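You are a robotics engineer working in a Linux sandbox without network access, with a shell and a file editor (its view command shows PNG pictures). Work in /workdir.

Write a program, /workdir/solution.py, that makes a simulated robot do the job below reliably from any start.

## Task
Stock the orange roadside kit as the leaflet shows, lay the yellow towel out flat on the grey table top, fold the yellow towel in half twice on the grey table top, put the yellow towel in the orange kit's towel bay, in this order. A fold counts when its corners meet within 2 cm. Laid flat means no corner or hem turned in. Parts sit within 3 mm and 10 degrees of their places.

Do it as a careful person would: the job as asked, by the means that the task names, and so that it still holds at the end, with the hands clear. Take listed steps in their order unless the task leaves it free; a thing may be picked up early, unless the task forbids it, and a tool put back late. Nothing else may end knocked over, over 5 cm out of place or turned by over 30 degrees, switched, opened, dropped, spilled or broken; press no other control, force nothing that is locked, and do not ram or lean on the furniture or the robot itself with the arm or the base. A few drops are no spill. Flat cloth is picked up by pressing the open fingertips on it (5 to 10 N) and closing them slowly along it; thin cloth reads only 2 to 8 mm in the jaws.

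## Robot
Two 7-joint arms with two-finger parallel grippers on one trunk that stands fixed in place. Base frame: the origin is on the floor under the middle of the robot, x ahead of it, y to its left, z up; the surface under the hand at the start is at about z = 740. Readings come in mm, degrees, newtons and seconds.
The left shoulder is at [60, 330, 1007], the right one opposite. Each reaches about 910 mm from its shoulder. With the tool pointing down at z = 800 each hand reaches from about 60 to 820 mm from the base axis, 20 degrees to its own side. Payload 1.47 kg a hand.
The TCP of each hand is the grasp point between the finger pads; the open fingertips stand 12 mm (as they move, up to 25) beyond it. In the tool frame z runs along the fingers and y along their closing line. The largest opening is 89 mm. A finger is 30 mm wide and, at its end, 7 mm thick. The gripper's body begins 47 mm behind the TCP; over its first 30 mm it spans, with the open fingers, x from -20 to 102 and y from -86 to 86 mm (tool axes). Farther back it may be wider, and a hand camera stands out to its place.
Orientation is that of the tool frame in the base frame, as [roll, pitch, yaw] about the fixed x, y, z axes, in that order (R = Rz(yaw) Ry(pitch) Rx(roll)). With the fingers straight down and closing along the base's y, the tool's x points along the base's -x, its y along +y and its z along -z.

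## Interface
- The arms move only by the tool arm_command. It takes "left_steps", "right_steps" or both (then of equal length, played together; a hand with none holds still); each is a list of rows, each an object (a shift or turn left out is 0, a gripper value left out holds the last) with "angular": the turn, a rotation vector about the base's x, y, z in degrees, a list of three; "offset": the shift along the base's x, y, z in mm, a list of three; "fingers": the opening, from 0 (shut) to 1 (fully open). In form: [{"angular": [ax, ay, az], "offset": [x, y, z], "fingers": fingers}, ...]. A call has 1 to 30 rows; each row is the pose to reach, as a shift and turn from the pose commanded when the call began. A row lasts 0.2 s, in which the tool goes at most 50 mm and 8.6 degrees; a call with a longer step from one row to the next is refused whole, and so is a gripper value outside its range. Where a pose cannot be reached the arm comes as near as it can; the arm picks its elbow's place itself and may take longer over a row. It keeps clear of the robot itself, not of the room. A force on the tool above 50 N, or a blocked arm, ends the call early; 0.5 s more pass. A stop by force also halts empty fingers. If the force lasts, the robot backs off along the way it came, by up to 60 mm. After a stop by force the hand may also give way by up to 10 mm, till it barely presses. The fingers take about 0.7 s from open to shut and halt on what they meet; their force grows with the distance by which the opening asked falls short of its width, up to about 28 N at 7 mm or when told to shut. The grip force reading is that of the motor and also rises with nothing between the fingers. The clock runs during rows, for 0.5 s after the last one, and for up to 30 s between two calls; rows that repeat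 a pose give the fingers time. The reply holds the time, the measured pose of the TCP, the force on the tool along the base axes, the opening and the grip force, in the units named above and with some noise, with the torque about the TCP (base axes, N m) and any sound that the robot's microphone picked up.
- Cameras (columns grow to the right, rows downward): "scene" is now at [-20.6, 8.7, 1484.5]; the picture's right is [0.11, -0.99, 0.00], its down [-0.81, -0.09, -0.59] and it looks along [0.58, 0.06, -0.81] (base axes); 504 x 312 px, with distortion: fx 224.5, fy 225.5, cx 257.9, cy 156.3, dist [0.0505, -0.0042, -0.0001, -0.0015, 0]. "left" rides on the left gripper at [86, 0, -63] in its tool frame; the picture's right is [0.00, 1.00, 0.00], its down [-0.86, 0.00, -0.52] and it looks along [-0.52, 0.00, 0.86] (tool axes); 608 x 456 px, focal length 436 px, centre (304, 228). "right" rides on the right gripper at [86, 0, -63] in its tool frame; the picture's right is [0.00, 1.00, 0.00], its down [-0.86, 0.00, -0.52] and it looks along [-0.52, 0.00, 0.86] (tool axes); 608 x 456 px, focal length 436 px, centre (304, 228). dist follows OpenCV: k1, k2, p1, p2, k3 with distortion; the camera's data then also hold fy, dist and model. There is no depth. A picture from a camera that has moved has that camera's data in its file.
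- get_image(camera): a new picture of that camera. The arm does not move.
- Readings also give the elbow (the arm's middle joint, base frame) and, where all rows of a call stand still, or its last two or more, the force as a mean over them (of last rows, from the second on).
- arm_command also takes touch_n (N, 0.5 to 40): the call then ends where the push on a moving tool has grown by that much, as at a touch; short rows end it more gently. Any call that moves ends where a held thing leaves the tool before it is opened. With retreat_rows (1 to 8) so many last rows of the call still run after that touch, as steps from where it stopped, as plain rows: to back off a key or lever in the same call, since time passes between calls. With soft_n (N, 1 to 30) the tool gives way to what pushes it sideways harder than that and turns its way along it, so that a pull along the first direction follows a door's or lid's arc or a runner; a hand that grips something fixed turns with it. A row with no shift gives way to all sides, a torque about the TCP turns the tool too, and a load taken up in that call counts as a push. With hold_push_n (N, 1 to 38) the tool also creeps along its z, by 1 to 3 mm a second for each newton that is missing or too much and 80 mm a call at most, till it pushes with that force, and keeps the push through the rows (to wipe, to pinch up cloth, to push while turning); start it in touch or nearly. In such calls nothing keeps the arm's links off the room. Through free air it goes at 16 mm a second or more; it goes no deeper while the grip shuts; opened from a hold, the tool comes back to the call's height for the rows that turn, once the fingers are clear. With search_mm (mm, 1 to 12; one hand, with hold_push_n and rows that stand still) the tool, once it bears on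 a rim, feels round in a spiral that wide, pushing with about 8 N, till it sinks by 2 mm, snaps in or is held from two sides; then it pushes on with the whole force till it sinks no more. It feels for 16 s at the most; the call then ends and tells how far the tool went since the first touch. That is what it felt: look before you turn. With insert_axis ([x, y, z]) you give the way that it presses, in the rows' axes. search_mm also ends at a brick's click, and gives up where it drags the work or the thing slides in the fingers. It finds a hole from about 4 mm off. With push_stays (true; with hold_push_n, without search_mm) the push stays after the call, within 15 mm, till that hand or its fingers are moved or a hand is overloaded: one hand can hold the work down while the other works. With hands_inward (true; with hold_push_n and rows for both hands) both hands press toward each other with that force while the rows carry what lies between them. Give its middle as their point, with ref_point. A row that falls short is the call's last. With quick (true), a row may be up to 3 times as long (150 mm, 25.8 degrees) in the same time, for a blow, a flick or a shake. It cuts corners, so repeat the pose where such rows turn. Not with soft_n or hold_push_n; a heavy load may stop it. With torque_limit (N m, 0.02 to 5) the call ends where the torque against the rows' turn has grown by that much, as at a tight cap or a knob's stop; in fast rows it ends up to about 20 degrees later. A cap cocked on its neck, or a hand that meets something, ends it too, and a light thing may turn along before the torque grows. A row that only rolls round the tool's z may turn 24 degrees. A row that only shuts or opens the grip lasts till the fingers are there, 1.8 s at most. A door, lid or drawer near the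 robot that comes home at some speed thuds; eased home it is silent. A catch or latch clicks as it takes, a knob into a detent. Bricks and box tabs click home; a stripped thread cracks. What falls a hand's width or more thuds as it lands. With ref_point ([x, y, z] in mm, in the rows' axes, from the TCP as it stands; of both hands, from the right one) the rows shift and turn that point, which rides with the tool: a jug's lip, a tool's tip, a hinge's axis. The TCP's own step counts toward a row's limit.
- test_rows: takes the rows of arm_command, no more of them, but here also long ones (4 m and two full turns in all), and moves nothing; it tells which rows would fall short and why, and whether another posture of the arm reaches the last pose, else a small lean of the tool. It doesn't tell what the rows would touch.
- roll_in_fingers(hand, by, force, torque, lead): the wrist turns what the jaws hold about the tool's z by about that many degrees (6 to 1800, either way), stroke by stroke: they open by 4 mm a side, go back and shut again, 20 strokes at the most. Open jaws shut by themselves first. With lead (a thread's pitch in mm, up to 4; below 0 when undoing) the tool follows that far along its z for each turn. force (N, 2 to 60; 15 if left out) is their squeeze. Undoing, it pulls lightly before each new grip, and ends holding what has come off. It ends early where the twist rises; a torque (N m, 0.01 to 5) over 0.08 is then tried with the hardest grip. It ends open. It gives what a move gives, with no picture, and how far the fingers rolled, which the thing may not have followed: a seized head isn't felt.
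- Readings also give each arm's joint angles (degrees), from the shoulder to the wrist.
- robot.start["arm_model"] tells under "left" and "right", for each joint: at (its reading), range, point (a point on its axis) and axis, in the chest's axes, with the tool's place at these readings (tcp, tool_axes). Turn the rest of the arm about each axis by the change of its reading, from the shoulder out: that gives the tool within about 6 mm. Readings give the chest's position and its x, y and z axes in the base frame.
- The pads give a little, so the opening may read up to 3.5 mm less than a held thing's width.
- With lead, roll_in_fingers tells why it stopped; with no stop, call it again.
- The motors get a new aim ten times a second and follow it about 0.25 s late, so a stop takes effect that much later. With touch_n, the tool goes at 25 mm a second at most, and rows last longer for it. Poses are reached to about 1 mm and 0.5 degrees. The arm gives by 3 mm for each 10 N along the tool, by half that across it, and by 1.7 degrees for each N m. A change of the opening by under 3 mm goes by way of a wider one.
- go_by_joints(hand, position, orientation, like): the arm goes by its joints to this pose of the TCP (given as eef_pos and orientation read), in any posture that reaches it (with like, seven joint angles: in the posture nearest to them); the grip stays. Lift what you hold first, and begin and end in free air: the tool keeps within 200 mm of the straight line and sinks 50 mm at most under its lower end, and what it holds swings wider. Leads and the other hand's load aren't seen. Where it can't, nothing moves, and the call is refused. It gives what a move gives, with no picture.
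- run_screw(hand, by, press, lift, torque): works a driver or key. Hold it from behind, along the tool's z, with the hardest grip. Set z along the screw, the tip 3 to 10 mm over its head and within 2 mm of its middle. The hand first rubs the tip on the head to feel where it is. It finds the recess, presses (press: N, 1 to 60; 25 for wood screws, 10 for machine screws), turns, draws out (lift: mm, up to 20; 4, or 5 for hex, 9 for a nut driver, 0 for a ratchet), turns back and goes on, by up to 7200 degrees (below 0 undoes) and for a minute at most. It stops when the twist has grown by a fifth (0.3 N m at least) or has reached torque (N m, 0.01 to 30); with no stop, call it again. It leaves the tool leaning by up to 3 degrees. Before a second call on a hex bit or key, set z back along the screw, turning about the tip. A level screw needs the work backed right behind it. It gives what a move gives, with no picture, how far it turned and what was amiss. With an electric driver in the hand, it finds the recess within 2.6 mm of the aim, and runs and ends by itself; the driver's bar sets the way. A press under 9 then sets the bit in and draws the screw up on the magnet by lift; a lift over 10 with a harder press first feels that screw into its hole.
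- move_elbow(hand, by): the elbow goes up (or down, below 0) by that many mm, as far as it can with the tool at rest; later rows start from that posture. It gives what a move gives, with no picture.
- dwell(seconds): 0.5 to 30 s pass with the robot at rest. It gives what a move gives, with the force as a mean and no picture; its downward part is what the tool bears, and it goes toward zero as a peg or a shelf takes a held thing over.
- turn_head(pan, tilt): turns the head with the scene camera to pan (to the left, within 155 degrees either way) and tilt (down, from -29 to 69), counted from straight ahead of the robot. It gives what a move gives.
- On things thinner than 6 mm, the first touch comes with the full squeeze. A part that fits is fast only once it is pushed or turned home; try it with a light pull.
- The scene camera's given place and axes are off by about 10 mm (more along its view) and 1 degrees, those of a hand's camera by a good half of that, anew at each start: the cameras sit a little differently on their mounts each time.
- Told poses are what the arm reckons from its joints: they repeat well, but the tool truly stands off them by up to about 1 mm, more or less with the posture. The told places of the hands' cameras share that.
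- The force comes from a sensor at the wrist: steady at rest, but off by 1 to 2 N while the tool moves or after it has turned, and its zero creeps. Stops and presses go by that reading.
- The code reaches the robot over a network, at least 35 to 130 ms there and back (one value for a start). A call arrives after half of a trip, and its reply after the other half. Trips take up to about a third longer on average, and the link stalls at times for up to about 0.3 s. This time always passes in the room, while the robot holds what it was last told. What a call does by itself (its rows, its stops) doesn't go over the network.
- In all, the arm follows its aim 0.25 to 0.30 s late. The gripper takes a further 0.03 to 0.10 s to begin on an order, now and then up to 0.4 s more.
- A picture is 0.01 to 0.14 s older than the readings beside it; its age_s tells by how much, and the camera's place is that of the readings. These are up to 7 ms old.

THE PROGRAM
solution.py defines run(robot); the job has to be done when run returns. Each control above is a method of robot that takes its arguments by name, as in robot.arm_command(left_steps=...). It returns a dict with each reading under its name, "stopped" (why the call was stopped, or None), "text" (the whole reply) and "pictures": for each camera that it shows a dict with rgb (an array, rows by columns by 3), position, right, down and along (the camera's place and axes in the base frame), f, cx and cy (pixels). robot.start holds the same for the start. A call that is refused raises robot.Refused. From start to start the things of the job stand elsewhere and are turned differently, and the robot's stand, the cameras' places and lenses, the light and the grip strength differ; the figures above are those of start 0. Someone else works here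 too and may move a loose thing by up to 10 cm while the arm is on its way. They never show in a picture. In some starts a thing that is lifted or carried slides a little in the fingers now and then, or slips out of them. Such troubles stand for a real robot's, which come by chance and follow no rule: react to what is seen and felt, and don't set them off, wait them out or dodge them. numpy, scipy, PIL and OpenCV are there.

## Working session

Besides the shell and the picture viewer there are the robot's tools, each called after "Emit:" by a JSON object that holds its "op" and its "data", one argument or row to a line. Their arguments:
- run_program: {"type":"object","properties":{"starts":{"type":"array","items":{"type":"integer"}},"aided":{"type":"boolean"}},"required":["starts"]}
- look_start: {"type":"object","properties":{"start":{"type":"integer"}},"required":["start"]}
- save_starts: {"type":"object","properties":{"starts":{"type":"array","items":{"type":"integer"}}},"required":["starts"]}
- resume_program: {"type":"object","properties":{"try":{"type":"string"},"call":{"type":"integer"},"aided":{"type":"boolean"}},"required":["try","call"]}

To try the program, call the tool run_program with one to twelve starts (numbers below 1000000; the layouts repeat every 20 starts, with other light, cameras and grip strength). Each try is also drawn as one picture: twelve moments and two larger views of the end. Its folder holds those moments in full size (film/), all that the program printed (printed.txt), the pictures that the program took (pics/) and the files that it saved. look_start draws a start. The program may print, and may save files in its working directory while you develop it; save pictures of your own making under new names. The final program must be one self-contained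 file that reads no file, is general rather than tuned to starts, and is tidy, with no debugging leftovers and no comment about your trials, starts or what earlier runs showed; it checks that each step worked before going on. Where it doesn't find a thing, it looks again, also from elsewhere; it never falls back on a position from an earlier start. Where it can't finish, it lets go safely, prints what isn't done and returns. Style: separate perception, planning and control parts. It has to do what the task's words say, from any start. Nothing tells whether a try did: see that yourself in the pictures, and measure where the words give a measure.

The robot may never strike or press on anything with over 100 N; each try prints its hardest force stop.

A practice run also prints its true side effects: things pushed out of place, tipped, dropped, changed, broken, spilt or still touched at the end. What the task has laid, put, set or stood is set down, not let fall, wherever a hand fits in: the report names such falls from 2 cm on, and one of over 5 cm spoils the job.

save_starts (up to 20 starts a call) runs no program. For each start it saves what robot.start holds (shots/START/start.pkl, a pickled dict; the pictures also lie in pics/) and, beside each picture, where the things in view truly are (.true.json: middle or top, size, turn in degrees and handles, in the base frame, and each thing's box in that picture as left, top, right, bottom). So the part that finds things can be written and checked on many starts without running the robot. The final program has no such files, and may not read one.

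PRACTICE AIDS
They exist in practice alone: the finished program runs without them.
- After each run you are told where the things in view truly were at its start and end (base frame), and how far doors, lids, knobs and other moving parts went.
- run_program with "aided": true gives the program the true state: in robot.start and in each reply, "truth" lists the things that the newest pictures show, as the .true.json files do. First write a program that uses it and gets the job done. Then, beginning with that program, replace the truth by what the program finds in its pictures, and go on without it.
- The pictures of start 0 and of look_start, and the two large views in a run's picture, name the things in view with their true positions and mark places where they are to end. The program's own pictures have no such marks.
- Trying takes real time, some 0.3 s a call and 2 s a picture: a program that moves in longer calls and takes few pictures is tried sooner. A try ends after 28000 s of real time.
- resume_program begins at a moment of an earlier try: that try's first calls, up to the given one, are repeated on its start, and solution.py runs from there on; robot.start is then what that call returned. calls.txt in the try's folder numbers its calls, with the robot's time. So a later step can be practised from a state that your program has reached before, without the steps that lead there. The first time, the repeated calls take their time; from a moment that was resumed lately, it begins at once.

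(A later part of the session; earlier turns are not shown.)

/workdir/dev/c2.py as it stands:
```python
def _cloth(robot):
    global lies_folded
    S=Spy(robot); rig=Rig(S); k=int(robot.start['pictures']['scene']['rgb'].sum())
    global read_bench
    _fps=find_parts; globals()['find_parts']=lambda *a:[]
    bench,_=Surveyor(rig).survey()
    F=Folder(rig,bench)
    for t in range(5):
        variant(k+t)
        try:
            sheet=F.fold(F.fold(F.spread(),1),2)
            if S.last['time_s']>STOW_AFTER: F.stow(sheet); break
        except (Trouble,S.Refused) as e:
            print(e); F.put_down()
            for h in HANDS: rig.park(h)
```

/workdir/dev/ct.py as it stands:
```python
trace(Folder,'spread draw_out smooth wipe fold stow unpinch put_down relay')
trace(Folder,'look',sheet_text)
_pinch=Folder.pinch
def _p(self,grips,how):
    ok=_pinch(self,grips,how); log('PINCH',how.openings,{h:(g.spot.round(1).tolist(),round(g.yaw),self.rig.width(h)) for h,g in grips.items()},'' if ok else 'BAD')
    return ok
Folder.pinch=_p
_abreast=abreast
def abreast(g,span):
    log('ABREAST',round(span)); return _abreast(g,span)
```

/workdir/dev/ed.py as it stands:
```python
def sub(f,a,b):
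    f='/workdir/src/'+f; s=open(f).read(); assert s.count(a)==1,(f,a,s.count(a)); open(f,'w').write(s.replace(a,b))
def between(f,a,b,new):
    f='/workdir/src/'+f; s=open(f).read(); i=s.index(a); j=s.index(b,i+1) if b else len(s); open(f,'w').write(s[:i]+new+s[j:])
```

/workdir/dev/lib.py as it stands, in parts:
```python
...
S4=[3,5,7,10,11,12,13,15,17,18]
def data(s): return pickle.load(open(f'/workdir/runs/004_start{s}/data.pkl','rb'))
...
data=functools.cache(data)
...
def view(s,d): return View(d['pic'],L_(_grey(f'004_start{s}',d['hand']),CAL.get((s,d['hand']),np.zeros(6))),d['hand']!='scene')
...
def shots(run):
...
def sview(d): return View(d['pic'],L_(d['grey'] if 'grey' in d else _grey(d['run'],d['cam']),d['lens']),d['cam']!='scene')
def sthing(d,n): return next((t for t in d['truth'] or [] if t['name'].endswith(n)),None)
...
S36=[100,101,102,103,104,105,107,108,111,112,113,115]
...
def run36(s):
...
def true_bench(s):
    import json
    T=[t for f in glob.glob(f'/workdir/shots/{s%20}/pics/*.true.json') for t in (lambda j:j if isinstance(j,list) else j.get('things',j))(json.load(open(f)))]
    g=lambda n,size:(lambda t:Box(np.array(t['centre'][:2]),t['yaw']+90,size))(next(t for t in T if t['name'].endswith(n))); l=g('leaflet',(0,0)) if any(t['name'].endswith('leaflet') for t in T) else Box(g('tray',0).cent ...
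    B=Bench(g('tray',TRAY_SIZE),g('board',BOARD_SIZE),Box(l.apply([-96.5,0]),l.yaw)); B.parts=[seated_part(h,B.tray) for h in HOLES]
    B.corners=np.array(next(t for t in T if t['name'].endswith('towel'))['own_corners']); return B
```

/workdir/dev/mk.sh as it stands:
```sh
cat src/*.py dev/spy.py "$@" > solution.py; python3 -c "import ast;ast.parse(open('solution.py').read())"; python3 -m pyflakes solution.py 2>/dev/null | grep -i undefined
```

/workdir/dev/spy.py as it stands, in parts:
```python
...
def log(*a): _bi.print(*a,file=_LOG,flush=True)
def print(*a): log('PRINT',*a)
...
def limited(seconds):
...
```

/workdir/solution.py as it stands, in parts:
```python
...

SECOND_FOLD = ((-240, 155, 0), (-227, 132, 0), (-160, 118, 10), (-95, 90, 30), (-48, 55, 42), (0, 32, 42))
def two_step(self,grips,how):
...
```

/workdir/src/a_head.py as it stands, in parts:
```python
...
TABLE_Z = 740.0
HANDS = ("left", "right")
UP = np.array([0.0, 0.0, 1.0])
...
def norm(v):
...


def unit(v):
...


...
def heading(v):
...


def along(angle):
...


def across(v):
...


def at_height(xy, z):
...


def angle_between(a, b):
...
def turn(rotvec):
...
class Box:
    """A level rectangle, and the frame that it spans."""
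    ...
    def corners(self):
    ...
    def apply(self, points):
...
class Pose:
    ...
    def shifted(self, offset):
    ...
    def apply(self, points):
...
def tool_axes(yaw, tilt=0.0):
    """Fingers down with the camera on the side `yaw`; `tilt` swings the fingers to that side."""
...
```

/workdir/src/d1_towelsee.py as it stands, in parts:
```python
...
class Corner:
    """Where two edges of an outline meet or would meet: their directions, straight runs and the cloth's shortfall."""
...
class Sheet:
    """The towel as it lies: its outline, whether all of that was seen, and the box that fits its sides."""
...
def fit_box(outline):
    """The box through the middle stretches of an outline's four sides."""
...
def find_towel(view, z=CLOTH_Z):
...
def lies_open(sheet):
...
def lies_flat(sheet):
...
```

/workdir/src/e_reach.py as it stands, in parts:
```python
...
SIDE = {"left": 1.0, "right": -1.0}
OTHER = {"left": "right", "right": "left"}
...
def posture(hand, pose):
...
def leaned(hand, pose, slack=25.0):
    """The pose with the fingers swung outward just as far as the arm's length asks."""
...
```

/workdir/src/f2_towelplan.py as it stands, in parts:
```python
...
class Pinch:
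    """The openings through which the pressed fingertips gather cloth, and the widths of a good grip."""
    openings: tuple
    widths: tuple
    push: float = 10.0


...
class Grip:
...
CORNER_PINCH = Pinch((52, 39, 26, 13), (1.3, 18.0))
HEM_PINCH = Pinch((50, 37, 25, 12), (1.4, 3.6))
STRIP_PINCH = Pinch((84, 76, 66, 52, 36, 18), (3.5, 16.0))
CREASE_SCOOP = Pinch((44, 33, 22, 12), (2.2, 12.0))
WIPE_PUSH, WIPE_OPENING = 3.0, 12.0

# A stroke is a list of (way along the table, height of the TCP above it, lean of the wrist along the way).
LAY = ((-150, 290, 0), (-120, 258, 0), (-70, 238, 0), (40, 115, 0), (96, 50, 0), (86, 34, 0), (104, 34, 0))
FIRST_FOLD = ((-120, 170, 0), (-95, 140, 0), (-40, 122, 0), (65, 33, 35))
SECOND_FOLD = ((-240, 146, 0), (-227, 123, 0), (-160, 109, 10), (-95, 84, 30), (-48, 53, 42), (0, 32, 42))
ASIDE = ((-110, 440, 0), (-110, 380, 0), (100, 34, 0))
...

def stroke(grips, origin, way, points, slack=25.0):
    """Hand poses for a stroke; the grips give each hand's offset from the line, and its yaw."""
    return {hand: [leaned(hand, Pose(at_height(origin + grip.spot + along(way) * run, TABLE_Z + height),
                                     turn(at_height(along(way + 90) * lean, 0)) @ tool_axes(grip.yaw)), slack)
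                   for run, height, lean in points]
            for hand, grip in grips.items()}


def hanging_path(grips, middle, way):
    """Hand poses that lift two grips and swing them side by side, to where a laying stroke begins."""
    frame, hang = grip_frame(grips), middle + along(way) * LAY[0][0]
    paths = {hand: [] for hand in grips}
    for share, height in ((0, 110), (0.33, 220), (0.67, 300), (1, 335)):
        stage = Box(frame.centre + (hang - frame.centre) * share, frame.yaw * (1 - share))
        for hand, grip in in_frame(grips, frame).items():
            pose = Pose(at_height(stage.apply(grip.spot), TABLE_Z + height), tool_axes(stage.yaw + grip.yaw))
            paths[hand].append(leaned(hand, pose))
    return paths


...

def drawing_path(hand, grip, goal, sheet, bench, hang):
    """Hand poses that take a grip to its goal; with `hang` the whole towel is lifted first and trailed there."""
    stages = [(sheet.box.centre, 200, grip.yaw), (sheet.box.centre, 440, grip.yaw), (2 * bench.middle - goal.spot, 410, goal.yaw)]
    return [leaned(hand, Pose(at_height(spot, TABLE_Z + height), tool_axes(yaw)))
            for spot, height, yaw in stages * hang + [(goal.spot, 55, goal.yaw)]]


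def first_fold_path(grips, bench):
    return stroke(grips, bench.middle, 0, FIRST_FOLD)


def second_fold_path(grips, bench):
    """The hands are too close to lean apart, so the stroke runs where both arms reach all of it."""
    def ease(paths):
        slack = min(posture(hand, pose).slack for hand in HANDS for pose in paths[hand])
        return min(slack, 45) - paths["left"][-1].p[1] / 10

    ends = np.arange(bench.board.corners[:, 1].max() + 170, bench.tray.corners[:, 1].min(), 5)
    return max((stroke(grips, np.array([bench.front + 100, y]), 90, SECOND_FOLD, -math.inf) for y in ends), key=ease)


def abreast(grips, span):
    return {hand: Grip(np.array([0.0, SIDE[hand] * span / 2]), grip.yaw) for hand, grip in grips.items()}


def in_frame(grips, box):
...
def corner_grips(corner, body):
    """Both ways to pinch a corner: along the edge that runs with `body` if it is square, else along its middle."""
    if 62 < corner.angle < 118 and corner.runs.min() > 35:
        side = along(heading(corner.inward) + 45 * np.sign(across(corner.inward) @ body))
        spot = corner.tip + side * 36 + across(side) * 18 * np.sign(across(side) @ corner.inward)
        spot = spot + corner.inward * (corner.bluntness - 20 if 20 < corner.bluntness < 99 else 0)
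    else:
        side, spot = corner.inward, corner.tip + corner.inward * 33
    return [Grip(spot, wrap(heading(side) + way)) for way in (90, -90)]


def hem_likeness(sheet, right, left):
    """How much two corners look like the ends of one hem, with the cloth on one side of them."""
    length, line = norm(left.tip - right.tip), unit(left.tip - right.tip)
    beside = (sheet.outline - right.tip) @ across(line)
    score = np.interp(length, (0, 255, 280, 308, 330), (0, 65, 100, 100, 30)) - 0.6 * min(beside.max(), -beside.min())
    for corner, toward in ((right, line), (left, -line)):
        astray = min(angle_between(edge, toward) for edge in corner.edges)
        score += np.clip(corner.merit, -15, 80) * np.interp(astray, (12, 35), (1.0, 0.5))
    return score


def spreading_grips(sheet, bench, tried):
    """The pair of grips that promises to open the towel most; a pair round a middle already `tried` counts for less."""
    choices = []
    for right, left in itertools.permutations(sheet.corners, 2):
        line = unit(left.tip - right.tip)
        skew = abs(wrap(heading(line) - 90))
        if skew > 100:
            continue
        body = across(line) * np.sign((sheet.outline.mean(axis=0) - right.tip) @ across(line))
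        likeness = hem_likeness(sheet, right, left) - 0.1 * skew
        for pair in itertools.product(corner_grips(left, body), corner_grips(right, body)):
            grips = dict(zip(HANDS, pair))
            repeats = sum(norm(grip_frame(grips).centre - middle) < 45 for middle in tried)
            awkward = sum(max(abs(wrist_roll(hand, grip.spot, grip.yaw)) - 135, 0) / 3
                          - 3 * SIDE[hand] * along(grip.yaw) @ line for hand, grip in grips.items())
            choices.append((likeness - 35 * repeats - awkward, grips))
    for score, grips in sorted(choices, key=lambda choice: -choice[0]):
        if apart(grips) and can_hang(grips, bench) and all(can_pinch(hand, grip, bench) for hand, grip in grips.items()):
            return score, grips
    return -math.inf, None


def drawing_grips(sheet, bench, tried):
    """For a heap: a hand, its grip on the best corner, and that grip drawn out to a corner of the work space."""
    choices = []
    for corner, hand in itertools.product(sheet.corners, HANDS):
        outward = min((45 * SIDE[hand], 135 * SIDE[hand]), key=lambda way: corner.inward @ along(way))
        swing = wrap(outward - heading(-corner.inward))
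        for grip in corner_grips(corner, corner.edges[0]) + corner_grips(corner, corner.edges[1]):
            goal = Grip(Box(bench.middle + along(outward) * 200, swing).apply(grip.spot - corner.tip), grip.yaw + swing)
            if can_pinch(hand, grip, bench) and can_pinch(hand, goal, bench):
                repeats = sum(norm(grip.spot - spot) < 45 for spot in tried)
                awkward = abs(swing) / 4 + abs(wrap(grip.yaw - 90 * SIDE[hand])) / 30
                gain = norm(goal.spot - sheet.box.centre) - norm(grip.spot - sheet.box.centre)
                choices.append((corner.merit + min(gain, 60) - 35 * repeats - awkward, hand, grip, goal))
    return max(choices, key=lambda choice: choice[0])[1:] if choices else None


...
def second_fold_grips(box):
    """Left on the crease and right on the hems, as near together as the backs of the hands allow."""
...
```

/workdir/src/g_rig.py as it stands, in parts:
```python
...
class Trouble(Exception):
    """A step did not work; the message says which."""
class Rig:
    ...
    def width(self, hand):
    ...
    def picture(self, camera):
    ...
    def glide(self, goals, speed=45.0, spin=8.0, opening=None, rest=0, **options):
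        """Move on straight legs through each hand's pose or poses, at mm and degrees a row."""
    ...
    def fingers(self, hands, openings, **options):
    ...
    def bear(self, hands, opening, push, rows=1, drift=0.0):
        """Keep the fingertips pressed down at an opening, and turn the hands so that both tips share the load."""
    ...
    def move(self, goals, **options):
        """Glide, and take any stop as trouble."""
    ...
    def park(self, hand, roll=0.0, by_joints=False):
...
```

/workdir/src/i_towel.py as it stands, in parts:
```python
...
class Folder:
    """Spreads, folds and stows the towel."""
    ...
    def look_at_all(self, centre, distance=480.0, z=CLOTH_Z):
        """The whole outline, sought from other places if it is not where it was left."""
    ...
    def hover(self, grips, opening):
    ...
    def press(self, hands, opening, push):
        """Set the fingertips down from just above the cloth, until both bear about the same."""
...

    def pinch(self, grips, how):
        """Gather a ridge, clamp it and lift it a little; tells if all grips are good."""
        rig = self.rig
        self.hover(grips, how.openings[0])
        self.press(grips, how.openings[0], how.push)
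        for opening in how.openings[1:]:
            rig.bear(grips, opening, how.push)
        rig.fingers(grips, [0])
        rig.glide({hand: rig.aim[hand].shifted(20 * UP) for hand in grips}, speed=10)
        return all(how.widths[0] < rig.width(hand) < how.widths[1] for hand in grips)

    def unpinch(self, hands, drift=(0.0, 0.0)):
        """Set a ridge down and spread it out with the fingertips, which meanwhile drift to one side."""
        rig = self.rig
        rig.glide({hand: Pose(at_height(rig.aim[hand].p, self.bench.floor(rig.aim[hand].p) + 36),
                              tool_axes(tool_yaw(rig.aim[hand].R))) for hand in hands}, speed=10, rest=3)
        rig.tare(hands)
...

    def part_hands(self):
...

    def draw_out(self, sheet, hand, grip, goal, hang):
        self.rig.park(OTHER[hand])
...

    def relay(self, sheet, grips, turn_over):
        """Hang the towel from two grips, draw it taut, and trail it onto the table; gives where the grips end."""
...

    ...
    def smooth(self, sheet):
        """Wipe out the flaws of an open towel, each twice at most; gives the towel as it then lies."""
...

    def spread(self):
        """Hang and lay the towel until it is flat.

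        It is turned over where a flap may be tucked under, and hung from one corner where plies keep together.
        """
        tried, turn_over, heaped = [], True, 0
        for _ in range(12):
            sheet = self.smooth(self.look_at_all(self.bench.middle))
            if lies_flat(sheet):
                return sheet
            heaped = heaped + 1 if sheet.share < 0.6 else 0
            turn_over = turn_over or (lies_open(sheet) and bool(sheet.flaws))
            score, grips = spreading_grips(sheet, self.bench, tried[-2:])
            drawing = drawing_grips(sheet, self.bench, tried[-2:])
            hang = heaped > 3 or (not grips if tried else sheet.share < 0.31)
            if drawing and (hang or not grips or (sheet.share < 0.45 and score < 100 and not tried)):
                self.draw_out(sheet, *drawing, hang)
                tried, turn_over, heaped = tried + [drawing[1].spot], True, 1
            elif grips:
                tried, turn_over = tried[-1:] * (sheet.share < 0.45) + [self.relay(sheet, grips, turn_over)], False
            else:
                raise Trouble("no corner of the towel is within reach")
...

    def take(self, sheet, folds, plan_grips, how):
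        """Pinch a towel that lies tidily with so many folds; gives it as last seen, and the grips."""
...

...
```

```bash
cd /workdir && cat > /tmp/v.py <<'EOF'
exec(open('/workdir/dev/lib.py').read())
SH={}
for s in S36:
    V,K=run36(s)
    c=[find_towel(v) for k,L in V.items() for v in L if k[0]!='part' and v.rgb.shape[1]>600]
    c=[x for x in c if x and x.whole and x.share>.28]
    if c: SH[s%20]=max(c,key=lambda x:max([k.merit for k in x.corners]+[0]))
for s in S4:
    if s in SH: continue
    c=[find_towel(view(s,d)) for d in data(s) if d['tag']=='towel']; SH[s]=c[0]
SH[6]=find_towel(sview([d for d in shots('045_start6') if d['n']==38][0]))
pickle.dump({k:(v.outline,v.whole,[(c.tip,c.edges,c.runs,c.bluntness,c.roughness) for c in v.corners]) for k,v in SH.items()},open('/workdir/dev/heaps.pkl','wb'))
for s in range(20):
    B=true_bench(s); m=B.middle; C=B.corners[:,:2]
    t=f"{s:2d} mid{m.round()} half{(B.tray.corners[:,1].min()-m[1]):.0f} front{B.front-m[0]:.0f} leaf{(B.leaflet.centre-m).round()} c1{(C[1]-m).round()} rot{heading(C[1]-C[3]):.0f}"
    if s in SH:
        d=drawing_grips(SH[s],B,[])
        if d: t+=f" | {d[0]} c{np.linalg.norm(C-d[1].spot,axis=1).argmin()} draw{(d[2].spot-d[1].spot).round()} swing{d[2].yaw-d[1].yaw:.0f}"
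    print(t)
EOF
python3 /tmp/v.py
```

```text
 0 mid[502.  69.] half228 front-173 leaf[208.  22.] c1[85. 35.] rot-4
 1 mid[552. -15.] half212 front-173 leaf[224.  20.] c1[ 39. -61.] rot-36
 2 mid[452.  -5.] half202 front-173 leaf[224.  10.] c1[148. -50.] rot-19 | right c1 draw[ -7. -96.] swing6
 3 mid[452.  88.] half208 front-173 leaf[224.  16.] c1[122. -46.] rot-28 | right c1 draw[  17. -104.] swing12
 4 mid[452.  96.] half201 front-173 leaf[244. -15.] c1[162. -75.] rot-34 | right c1 draw[-25. -76.] swing13
 5 mid[402. 138.] half208 front-173 leaf[287. -74.] c1[67. -4.] rot-2 | right c1 draw[  77. -135.] swing-6Traceback (most recent call last):
  File "/tmp/v.py", line 14, in <module>
    B=true_bench(s); m=B.middle; C=B.corners[:,:2]
  File "<string>", line 71, in true_bench
  File "<string>", line 70, in <lambda>
StopIteration
```

```bash
cd /workdir && python3 - <<'EOF'
s=open('dev/lib.py').read()
s=s.replace("    g=lambda n,size:(lambda t:Box(","    if not any(t['name'].endswith('board') for t in T): T.append(dict(name='board',centre=np.array(next(t for t in T if t['name'].endswith('tray'))['centre'])-[12,610,0],yaw=-90))\n    g=lambda n,size:(lambda t:Box(")
s+='''
def heaps(): return {k:Sheet(o,w,[Corner(*c) for c in C],fit_box(o)) for k,(o,w,C) in sorted(pickle.load(open('/workdir/dev/heaps.pkl','rb')).items())}
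'''
open('dev/lib.py','w').write(s)
EOF
cat > /tmp/v.py <<'EOF'
exec(open('/workdir/dev/lib.py').read())
SH=heaps()
for s in range(20):
    try: B=true_bench(s)
    except StopIteration: print(s,'?'); continue
    m=B.middle; C=B.corners[:,:2]
    t=f"{s:2d} mid{m.round()} half{(B.tray.corners[:,1].min()-m[1]):.0f} front{B.front-m[0]:.0f} leaf{(B.leaflet.centre-m).round()} c1{(C[1]-m).round()} rot{heading(C[1]-C[3]):.0f}"
    if s in SH:
        d=drawing_grips(SH[s],B,[])
        if d: t+=f" | {d[0]} c{np.linalg.norm(C-d[1].spot,axis=1).argmin()} draw{(d[2].spot-d[1].spot).round()} swing{d[2].yaw-d[1].yaw:.0f}"
    print(t)
EOF
python3 /tmp/v.py
```

```text
 0 mid[502.  69.] half228 front-173 leaf[208.  22.] c1[85. 35.] rot-4
 1 mid[552. -15.] half212 front-173 leaf[224.  20.] c1[ 39. -61.] rot-36
 2 mid[452.  -5.] half202 front-173 leaf[224.  10.] c1[148. -50.] rot-19 | right c1 draw[ -7. -96.] swing6
 3 mid[452.  88.] half208 front-173 leaf[224.  16.] c1[122. -46.] rot-28 | right c1 draw[  17. -104.] swing12
 4 mid[452.  96.] half201 front-173 leaf[244. -15.] c1[162. -75.] rot-34 | right c1 draw[-25. -76.] swing13
 5 mid[402. 138.] half208 front-173 leaf[287. -74.] c1[67. -4.] rot-2 | right c1 draw[  77. -135.] swing-6
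 6 mid[502.  38.] half208 front-173 leaf[243.  55.] c1[  37. -116.] rot-38 | right c1 draw[ 95. -39.] swing21
 7 mid[384.  38.] half208 front-155 leaf[263. -13.] c1[151.   2.] rot-0 | right c1 draw[  -6. -136.] swing-12
 8 mid[452.  88.] half208 front-173 leaf[253.  83.] c1[200.  -4.] rot-2 | right c1 draw[ -55. -129.] swing-12
 9 mid[552.  88.] half208 front-173 leaf[224.  16.] c1[118.  26.] rot-4
10 mid[452. -62.] half208 front-173 leaf[ 233. -112.] c1[153. -22.] rot-1 | right c1 draw[  -5. -108.] swing-18
11 mid[502.  54.] half193 front-173 leaf[224.   1.] c1[ 194. -103.] rot-7 | left c1 draw[-32. 194.] swing84
12 mid[452.  -9.] half206 front-173 leaf[260.  76.] c1[101.  -1.] rot-44 | right c1 draw[  37. -150.] swing15
13 mid[452. -62.] half208 front-173 leaf[224.  16.] c1[105. -24.] rot-18 | right c1 draw[  36. -122.] swing4
14 mid[452.  88.] half208 front-173 leaf[218. -80.] c1[107. -44.] rot-6
15 mid[402. -35.] half182 front-173 leaf[264.  32.] c1[140. -58.] rot-4 | right c1 draw[  4. -80.] swing-7
16 mid[452.  88.] half208 front-173 leaf[267. 107.] c1[108. -38.] rot-16
17 mid[552.  88.] half208 front-173 leaf[224.  16.] c1[70. -6.] rot-13 | right c1 draw[  80. -132.] swing-5
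18 mid[402.  88.] half208 front-173 leaf[248.  68.] c1[137. -48.] rot-32 | right c1 draw[  -4. -107.] swing21
19 mid[500.  39.] half208 front-171 leaf[211. -33.] c1[ 82. -15.] rot-5
```

```bash
cd /workdir && cat > /tmp/p.py <<'EOF'
exec(open('/workdir/dev/ed.py').read())
f='f2_towelplan.py'
sub(f,'''    """The openings through which the pressed fingertips gather cloth, and the widths of a good grip."""
    openings: tuple
    widths: tuple
    push: float = 10.0
''','''    """The openings through which pressed fingertips gather cloth, the widths of a good grip, and if the hands take turns."""
    openings: tuple
    widths: tuple
    in_turn: bool = False
''')
sub(f,"STRIP_PINCH = Pinch((84, 76, 66, 52, 36, 18), (3.5, 16.0))","STRIP_PINCH = Pinch((48, 36, 24, 12), (1.4, 16.0), in_turn=True)")
sub(f,"WIPE_PUSH, WIPE_OPENING = 3.0, 12.0","PINCH_PUSH, WIPE_PUSH, WIPE_OPENING = 10.0, 3.0, 12.0")
sub(f,"# A stroke is a list of (way along the table, height of the TCP above it, lean of the wrist along the way).",
"# A stroke is a list of (way along the table, height of the TCP above it, lean of the wrist along the way).")
sub(f,"SECOND_FOLD = ((-240, 146, 0), (-227, 123, 0), (-160, 109, 10), (-95, 84, 30), (-48, 53, 42), (0, 32, 42))","SECOND_FOLD = ((-240, 155, 0), (-227, 132, 0), (-160, 118, 10), (-95, 90, 30), (-48, 55, 42), (0, 32, 42))")
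between(f,"def stroke(","def hanging_path(",'''def stroke(grips, origin, way, points, slack=25.0, splay=0.0):
    """Hand poses for a stroke; the grips give each hand's offset from the line and its yaw, `splay` parts the wrists."""
    return {hand: [leaned(hand, Pose(at_height(origin + grip.spot + along(way) * run, TABLE_Z + height),
                                     turn(at_height(along(way + 90) * lean, 0)) @ tool_axes(grip.yaw, -splay * lean)), slack)
                   for run, height, lean in points]
            for hand, grip in grips.items()}


''')
between(f,"def drawing_path(","def first_fold_path(","")
between(f,"def second_fold_path(","def abreast(",'''def second_fold_path(grips, bench):
    """The hands are too close to lean for reach, so the stroke runs where both arms reach all of it."""
    def ease(paths):
        arms = [posture(hand, pose) for hand in HANDS for pose in paths[hand]]
        return min(min(arm.slack, 4 * (172 - abs(arm.roll)), 45) for arm in arms) - paths["left"][-1].p[1] / 10

    ends = itertools.product(bench.front + np.array([120, 100]),
                             np.arange(bench.board.corners[:, 1].max() + 170, bench.tray.corners[:, 1].min(), 5))
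    return max((stroke(grips, np.array(end), 90, SECOND_FOLD, -math.inf, 0.14) for end in ends), key=ease)


''')
between(f,"def hem_likeness(","def spreading_grips(",'''def hem_likeness(sheet, right, left, drawn):
    """How much two corners look like the ends of one hem, with the cloth on one side of them.

    A hem trails behind a corner that has just been `drawn` from one spot to another.
    """
    length, line = norm(left.tip - right.tip), unit(left.tip - right.tip)
    beside = (sheet.outline - right.tip) @ across(line)
    score = np.interp(length, (0, 255, 280, 308, 330), (0, 65, 100, 100, 30)) - 0.6 * min(beside.max(), -beside.min())
    for corner, toward in ((right, line), (left, -line)):
        astray = min(angle_between(edge, toward) for edge in corner.edges)
        score += np.clip(corner.merit, -15, 80) * np.interp(astray, (12, 35), (1.0, 0.5))
        if drawn and norm(corner.tip - drawn[1]) < 65:
            score += np.interp(angle_between(toward, drawn[0] - drawn[1]), (25, 70), (100, 30))
    return score


''')
sub(f,"def spreading_grips(sheet, bench, tried):","def spreading_grips(sheet, bench, tried, drawn):")
sub(f,"hem_likeness(sheet, right, left) - 0.1","hem_likeness(sheet, right, left, drawn) - 0.1")
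sub(f,"(45 * SIDE[hand], 135 * SIDE[hand])","(50 * SIDE[hand], 130 * SIDE[hand])")
sub(f,"along(outward) * 200","along(outward) * 210")
f='i_towel.py'
between(f,"    def pinch(self","    def unpinch(",'''    def gather(self, hands, openings):
        """Push up a ridge, clamp it and lift it a little."""
        rig = self.rig
        self.press(hands, openings[0], PINCH_PUSH)
        for opening in openings[1:]:
            rig.bear(hands, opening, PINCH_PUSH)
        rig.fingers(hands, [0])
        rig.glide({hand: rig.aim[hand].shifted(20 * UP) for hand in hands}, speed=10)

    def pinch(self, grips, how):
        """Tells if all grips are good. Where the hands take turns, the first raises an arch of all plies for the second."""
        self.hover(grips, how.openings[0])
        for hands in [[hand] for hand in grips] if how.in_turn else [grips]:
            self.gather(hands, how.openings)
        return all(how.widths[0] < self.rig.width(hand) < how.widths[1] for hand in grips)

''')
between(f,"    def draw_out(self","    def relay(",'''    def draw_out(self, hand, grip, goal):
        """Draw a corner out of a heap; gives from where to where."""
        self.rig.park(OTHER[hand])
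        if not self.pinch({hand: grip}, CORNER_PINCH):
            return None
        self.rig.move(stroke({hand: goal}, 0.0, 0, ((0, 55, 0),)), speed=25)
        self.unpinch([hand])
        return grip.spot, goal.spot

''')
between(f,"    def spread(self","    def take(",'''    def spread(self):
        """Hang and lay the towel until it is flat; it is turned over where a flap may be tucked under."""
        tried, turn_over, drawn = [], True, None
        for _ in range(12):
            sheet = self.smooth(self.look_at_all(self.bench.middle))
            if lies_flat(sheet):
                return sheet
            turn_over = turn_over or (lies_open(sheet) and bool(sheet.flaws))
            score, grips = spreading_grips(sheet, self.bench, tried[-2:], drawn)
            drawing = drawing_grips(sheet, self.bench, tried[-2:])
            if drawing and (not grips or (sheet.share < 0.45 and score < 100 and not drawn)):
                tried, turn_over, drawn = tried + [drawing[1].spot], True, self.draw_out(*drawing)
            elif grips:
                tried = tried[-1:] * (sheet.share < 0.45) + [self.relay(sheet, grips, turn_over)]
                turn_over, drawn = False, None
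            else:
                raise Trouble("no corner of the towel is within reach")
            self.part_hands()
        raise Trouble("the towel does not lie flat")

''')
EOF
python3 /tmp/p.py; cat > /tmp/v.py <<'EOF'
exec(open('/workdir/dev/lib.py').read())
import re,ast,os
for run in sorted(glob.glob('runs/045_start*')):
    run=os.path.basename(run); s=int(run.split('start')[1]); B=true_bench(s)
    D=[d for d in shots(run) if d['stack'][-1:] and d['stack'][-1].startswith('look:left') and 'survey' not in d['stack']][:2]
    a,b=[find_towel(sview(d)) for d in D]
    h,g,goal=drawing_grips(a,B,[]); C=np.array(sthing(D[1],'towel')['own_corners'])[:,:2]
    sc,G=spreading_grips(b,B,[g.spot],(g.spot,goal.spot+[6,20]))
    print(s,h,round(sc),{h:(int(np.linalg.norm(C-g.spot,axis=1).argmin()),int(np.linalg.norm(C-g.spot,axis=1).min())) for h,g in G.items()})
for s in range(20):
    B=true_bench(s); box=Box(np.zeros(2),0,np.array([148,294.])); P=second_fold_path(in_frame(second_fold_grips(box),box),B)
    print(s,P['left'][-1].p.round(),'rel front',round(P['left'][-1].p[0]-B.front),[(round(min(posture(h,p).slack for p in P[h])),round(min(posture(h,p).bend for p in P[h])),round(max(abs(posture(h,p).roll) for p in P[h]))) for h in HANDS],'board',round(P['left'][-1].p[1]-B.board.corners[:,1].max()))
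EOF
python3 /tmp/v.py
```

```text
10 right 183 {'left': (0, 39), 'right': (1, 38)}
15 right 118 {'left': (3, 20), 'right': (1, 41)}
26 right 38 {'left': (3, 14), 'right': (1, 41)}
30 right 95 {'left': (0, 39), 'right': (1, 15)}
35 right -15 {'left': (0, 33), 'right': (3, 48)}
46 right 143 {'left': (1, 40), 'right': (2, 46)}
50 right 50 {'left': (3, 28), 'right': (1, 2)}
55 right 71 {'left': (3, 9), 'right': (1, 43)}
6 right 111 {'left': (1, 41), 'right': (2, 42)}
66 right 107 {'left': (1, 41), 'right': (2, 44)}
70 right 104 {'left': (0, 40), 'right': (1, 44)}
75 right 130 {'left': (0, 40), 'right': (1, 39)}
0 [496.  71. 772.] rel front 167 [(47, 39, 49), (77, 45, 153)] board 230
1 [546.  94. 772.] rel front 167 [(29, 43, 44), (34, 46, 153)] board 320
2 [446.  29. 772.] rel front 167 [(45, 33, 55), (135, 48, 156)] board 235
3 [466.  50. 772.] rel front 187 [(50, 36, 52), (107, 46, 154)] board 170
4 [466.  64. 772.] rel front 187 [(61, 36, 51), (95, 46, 151)] board 170
5 [416. 100. 772.] rel front 187 [(118, 34, 53), (79, 47, 141)] board 170
6 [496.  70. 772.] rel front 167 [(46, 39, 49), (77, 45, 153)] board 240
7 [396.   0. 772.] rel front 167 [(48, 29, 59), (179, 52, 157)] board 170
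8 [466.  50. 772.] rel front 187 [(50, 36, 52), (107, 46, 154)] board 170
9 [546.  95. 772.] rel front 167 [(30, 43, 44), (33, 46, 153)] board 215
10 [446.  30. 772.] rel front 167 [(46, 33, 54), (133, 48, 155)] board 300
11 [496.  71. 772.] rel front 167 [(47, 39, 49), (76, 45, 153)] board 210
12 [446.  30. 772.] rel front 167 [(46, 33, 54), (134, 48, 155)] board 245
13 [446.  30. 772.] rel front 167 [(46, 33, 54), (133, 48, 155)] board 300
14 [466.  50. 772.] rel front 187 [(50, 36, 52), (107, 46, 154)] board 170
15 [396.  -1. 772.] rel front 167 [(47, 29, 60), (180, 52, 157)] board 215
16 [466.  50. 772.] rel front 187 [(50, 36, 52), (107, 46, 154)] board 170
17 [546.  95. 772.] rel front 167 [(30, 43, 44), (33, 46, 153)] board 215
18 [416.  50. 772.] rel front 187 [(79, 32, 56), (126, 49, 149)] board 170
19 [496.  71. 772.] rel front 167 [(47, 39, 49), (76, 45, 153)] board 240
```

```bash
cd /workdir && cat > /tmp/p.py <<'EOF'
exec(open('/workdir/dev/ed.py').read())
f='f2_towelplan.py'
sub(f,'''        side, spot = corner.inward, corner.tip + corner.inward * 33
''','''        side = body if angle_between(corner.inward, body) < 40 else corner.inward
        spot = corner.tip + corner.inward * 12 + side * 22
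''')
EOF
python3 /tmp/p.py; cat >> /tmp/v.py <<'EOF'
for s in (15,35,50,55):
    run=f'045_start{s}'; B=true_bench(s)
    D=[d for d in shots(run) if d['stack'][-1:] and d['stack'][-1].startswith('look:left') and 'survey' not in d['stack']][:2]
    a,b=[find_towel(sview(d)) for d in D]; h,g,goal=drawing_grips(a,B,[]); print(s,g.spot,goal.spot+[6,20])
    for c in b.corners: print('   ',c.tip,round(c.angle),c.runs,round(heading(c.inward)),round(c.merit))
EOF
python3 /tmp/v.py | grep -v "rel front"
```

```text
10 right 183 {'left': (0, 39), 'right': (1, 38)}
15 right 118 {'left': (3, 20), 'right': (1, 41)}
26 right 72 {'left': (0, 8), 'right': (1, 41)}
30 right 95 {'left': (0, 39), 'right': (1, 15)}
35 right 83 {'left': (0, 35), 'right': (1, 34)}
46 right 143 {'left': (1, 40), 'right': (2, 46)}
50 right 88 {'left': (0, 41), 'right': (1, 16)}
55 right 71 {'left': (3, 9), 'right': (1, 43)}
6 right 111 {'left': (1, 41), 'right': (2, 42)}
66 right 107 {'left': (1, 41), 'right': (2, 44)}
70 right 104 {'left': (0, 40), 'right': (1, 44)}
75 right 130 {'left': (0, 40), 'right': (1, 39)}
15 [503.4 -78.8] [ 508.7 -154.5]
    [ 539.7 -191.4] 93 [94. 70.] 121 44
    [311.1 -55. ] 97 [50. 90.] -30 1
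    [584.4 -14.3] 79 [32. 50.] -143 -29
    [ 560.1 -116. ] 101 [28. 22.] 158 -30
    [574.8 -68.7] 103 [18. 58.] 169 -37
    [ 449.  -205.2] 74 [52. 32.] 132 -38
    [532.9  -8. ] 124 [48. 40.] -73 -57
    [402.4 -20.5] 133 [46. 26.] -86 -81
    [575.2 -45.4] 43 [38. 30.] 100 -80
    [466.9 -25.4] 140 [30. 16.] -96 -109
35 [503.4 -78.7] [ 508.7 -154.5]
    [317.2 -68. ] 117 [118.  88.] -22 4
    [ 397.9 -183.6] 94 [40. 22.] 123 -8
    [ 541.7 -169.2] 86 [38. 28.] 156 -17
    [589.6 -20.2] 97 [20. 24.] -168 -22
    [409.6  -7.8] 131 [136. 112.] -79 -26
    [ 413.  -190.2] 104 [28. 30.] 52 -28
    [ 561.8 -122.6] 113 [34. 32.] 151 -35
    [ 453.1 -192.6] 66 [22. 26.] 140 -58
    [ 337.2 -152.8] 115 [90. 20.] 45 -58
    [ 369.2 -178.4] 128 [18. 40.] 53 -80
    [579.1 -74.6] 132 [24. 40.] 160 -84
50 [562.3 -79. ] [ 558.7 -181.3]
    [360.9 -63.6] 98 [60. 90.] -26 8
    [637.1 -28.8] 81 [36. 70.] -138 -19
    [ 495.7 -223.2] 107 [58. 24.] 128 -41
    [451.8 -20.4] 132 [68. 98.] -84 -25
    [ 558.1 -216.3] 64 [58. 30.] 118 -58
    [506.  -32.7] 149 [18. 64.] -114 -122
55 [504.8 -79. ] [ 508.7 -154.5]
    [ 542.2 -190.5] 97 [38. 62.] 128 3
    [314.9 -69.5] 116 [100.  90.] -24 7
    [ 434.1 -199. ] 98 [46. 24.] 116 -24
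    [587.2 -18.4] 70 [24. 52.] -152 -57
    [400.8 -19. ] 135 [54. 98.] -84 -58
    [575.1 -71.9] 136 [20. 28.] 162 -95
    [457.3 -31. ] 167 [16. 16.] -92 -160
```

```bash
cd /workdir && sed -i 's/(25, 70), (100, 30))/(22, 52), (100, 25))/' src/f2_towelplan.py && cat dev/spy.py | head -70; cat > /tmp/e.py <<'EOF'
STOW_AFTER=0
def variant(k):
    global NEAR,LIFT
    NEAR,LIFT=[(16,20),(24,20),(24,8)][k%3]; log('VARIANT',NEAR,LIFT)
def second_fold_grips(box):
    near = NEAR - box.size[0] / 2
    return {"left": Grip(box.apply([near + 125, 0]), box.yaw), "right": Grip(box.apply([near, 0]), box.yaw + 180)}
_g=Folder.gather
def gather(self,hands,openings):
    if openings is not STRIP_PINCH.openings: return _g(self,hands,openings)
    rig=self.rig
    if 'right' in hands: rig.picture('right')
    self.press(hands, openings[0], PINCH_PUSH)
    for opening in openings[1:]: rig.bear(hands, opening, PINCH_PUSH)
    rig.fingers(hands, [0])
    rig.glide({hand: rig.aim[hand].shifted(LIFT * UP) for hand in hands}, speed=10)
    if 'right' in hands: rig.picture('right'); rig.picture('left')
Folder.gather=gather
run=limited(330)(_cloth)
EOF
sh dev/mk.sh dev/ct.py dev/c2.py /tmp/e.py
```

```text
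import time as _time, pickle as _pickle, builtins as _bi, traceback as _tb
np.set_printoptions(precision=1,suppress=True,linewidth=200)
_LOG=open('log.txt','w')
def log(*a): _bi.print(*a,file=_LOG,flush=True)
def print(*a): log('PRINT',*a)
class TimeUp(BaseException): pass
def limited(seconds):
    def deco(f):
        def g(robot):
            Spy.limit=seconds
            try: f(robot)
            except TimeUp: log('PRINT TIMEUP')
        return g
    return deco
class Spy:
    "logs every robot call to log.txt; keeps pictures with truth in shots.pkl"
    me=None; limit=1e9
    def __init__(s,robot):
        Spy.me=s; s.r=robot; s.start=dict(robot.start); s.Refused=robot.Refused; s.n=0; s.t0=_time.time(); s.truth=robot.start.get('truth'); s.last=s.start; s.shots=open('shots.pkl','wb'); s.stack=[]; s.rig=None
        if 'left_eef_pos' not in s.start: s.start=dict(s.dwell(seconds=0.5))
        if 'arm_model' not in s.start or len(s.start.get('pictures',()))<3:
            s.start['pictures']={c:{'rgb':np.full((9,9,3),128)} for c in('left','right','scene')}
            s.start['arm_model']={h:{'axis':[(Rotation.from_euler('xyz',s.start[h+'_orientation'],degrees=True).as_matrix()[:,2]*g).tolist()]*7} for h,g in(('left',-1),('right',1))}
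    def thing(s,name): return next((t for t in s.truth or [] if t['name'].endswith(name)),None)
    def __getattr__(s,name):
        def call(**k):
            s.n+=1
            if s.last.get('time_s',0)>s.limit: raise TimeUp()
            try: r=getattr(s.r,name)(**k)
            except s.Refused as e: log('  #',s.n,name,'REFUSED',e); raise
            s.truth=r.get('truth',s.truth)
            hs=[h for h in HANDS if h+'_steps' in k or k.get('hand')==h or name=='dwell']
            if 'time_s' in r:
                s.last=r
                ex={a:v for a,v in r.items() if not a.startswith(('left_','right_','left j','right j','chest','head','truth','pict','text','time','stopped'))}
                log('  #',s.n,name[:3],r['time_s'],int(_time.time()-s.t0),*[f"{h[0]} p{r[h+'_eef_pos']} F{r[h+'_contact_force']} w{r[h+'_width']} M{r[h+'_moment']} o{r[h+'_orientation']} j{[int(x) for x in r[h+'_joint angles']]}".replace(', ',',') for h in hs],*[f'{a[:5]}={v:.1f}' for a,v in k.items() if a in('touch_n','hold_push_n','search_mm','soft_n')],('STOP '+r['stopped'][:130]) if r['stopped'] else '',ex or '')
            else:
                t=s.thing('towel') if name=='get_image' else None
                log('  #',s.n,name,k.get('camera',r['text'][:150]),*(('TOWEL',np.int32(t['own_corners']).tolist(),t['lies_open'],t['top_z']) if t else ()))
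                if name=='get_image':
                    c=k['camera']; _pickle.dump(dict(n=s.n,cam=c,pic=r['pictures'][c],truth=r.get('truth'),stack=list(s.stack),lens=s.rig.lens[c].error,grey=s.rig.lens[c].grey,read={a:v for a,v in s.last.items() if a.startswith(('left','right','time'))}),s.shots); s.shots.flush()
            return r
        return call
def trace(cls,names,show=lambda r:''):
    def wrap_(name):
        f=getattr(cls,name)
        def g(self,*a,**k):
            S=Spy.me; tag=name+''.join(f':{x}' for x in a if isinstance(x,(int,str))); S.stack.append(tag); log('>'*len(S.stack),tag)
            try: r=f(self,*a,**k)
            except Trouble as e: log('<'*len(S.stack),tag,'TROUBLE',e); raise
            finally: S.stack.pop()
            log('<'*(len(S.stack)+1),tag,'@',S.n,show(r)); return r
        setattr(cls,name,g)
    for n in names.split(): wrap_(n)
def sheet_text(s): return 'NONE' if not s else f'SHEET c{s.box.centre} yaw {s.box.yaw:.1f} size{s.box.size} share {s.share:.3f} over {s.overhang:.1f} gaps{s.gaps} whole {s.whole}'
_init=Rig.__init__
def _rig_init(self,robot): _init(self,robot); Spy.me.rig=self
Rig.__init__=_rig_init
def save(name,img): cv2.imwrite(name+'.png',np.ascontiguousarray(img[...,::-1]))
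```

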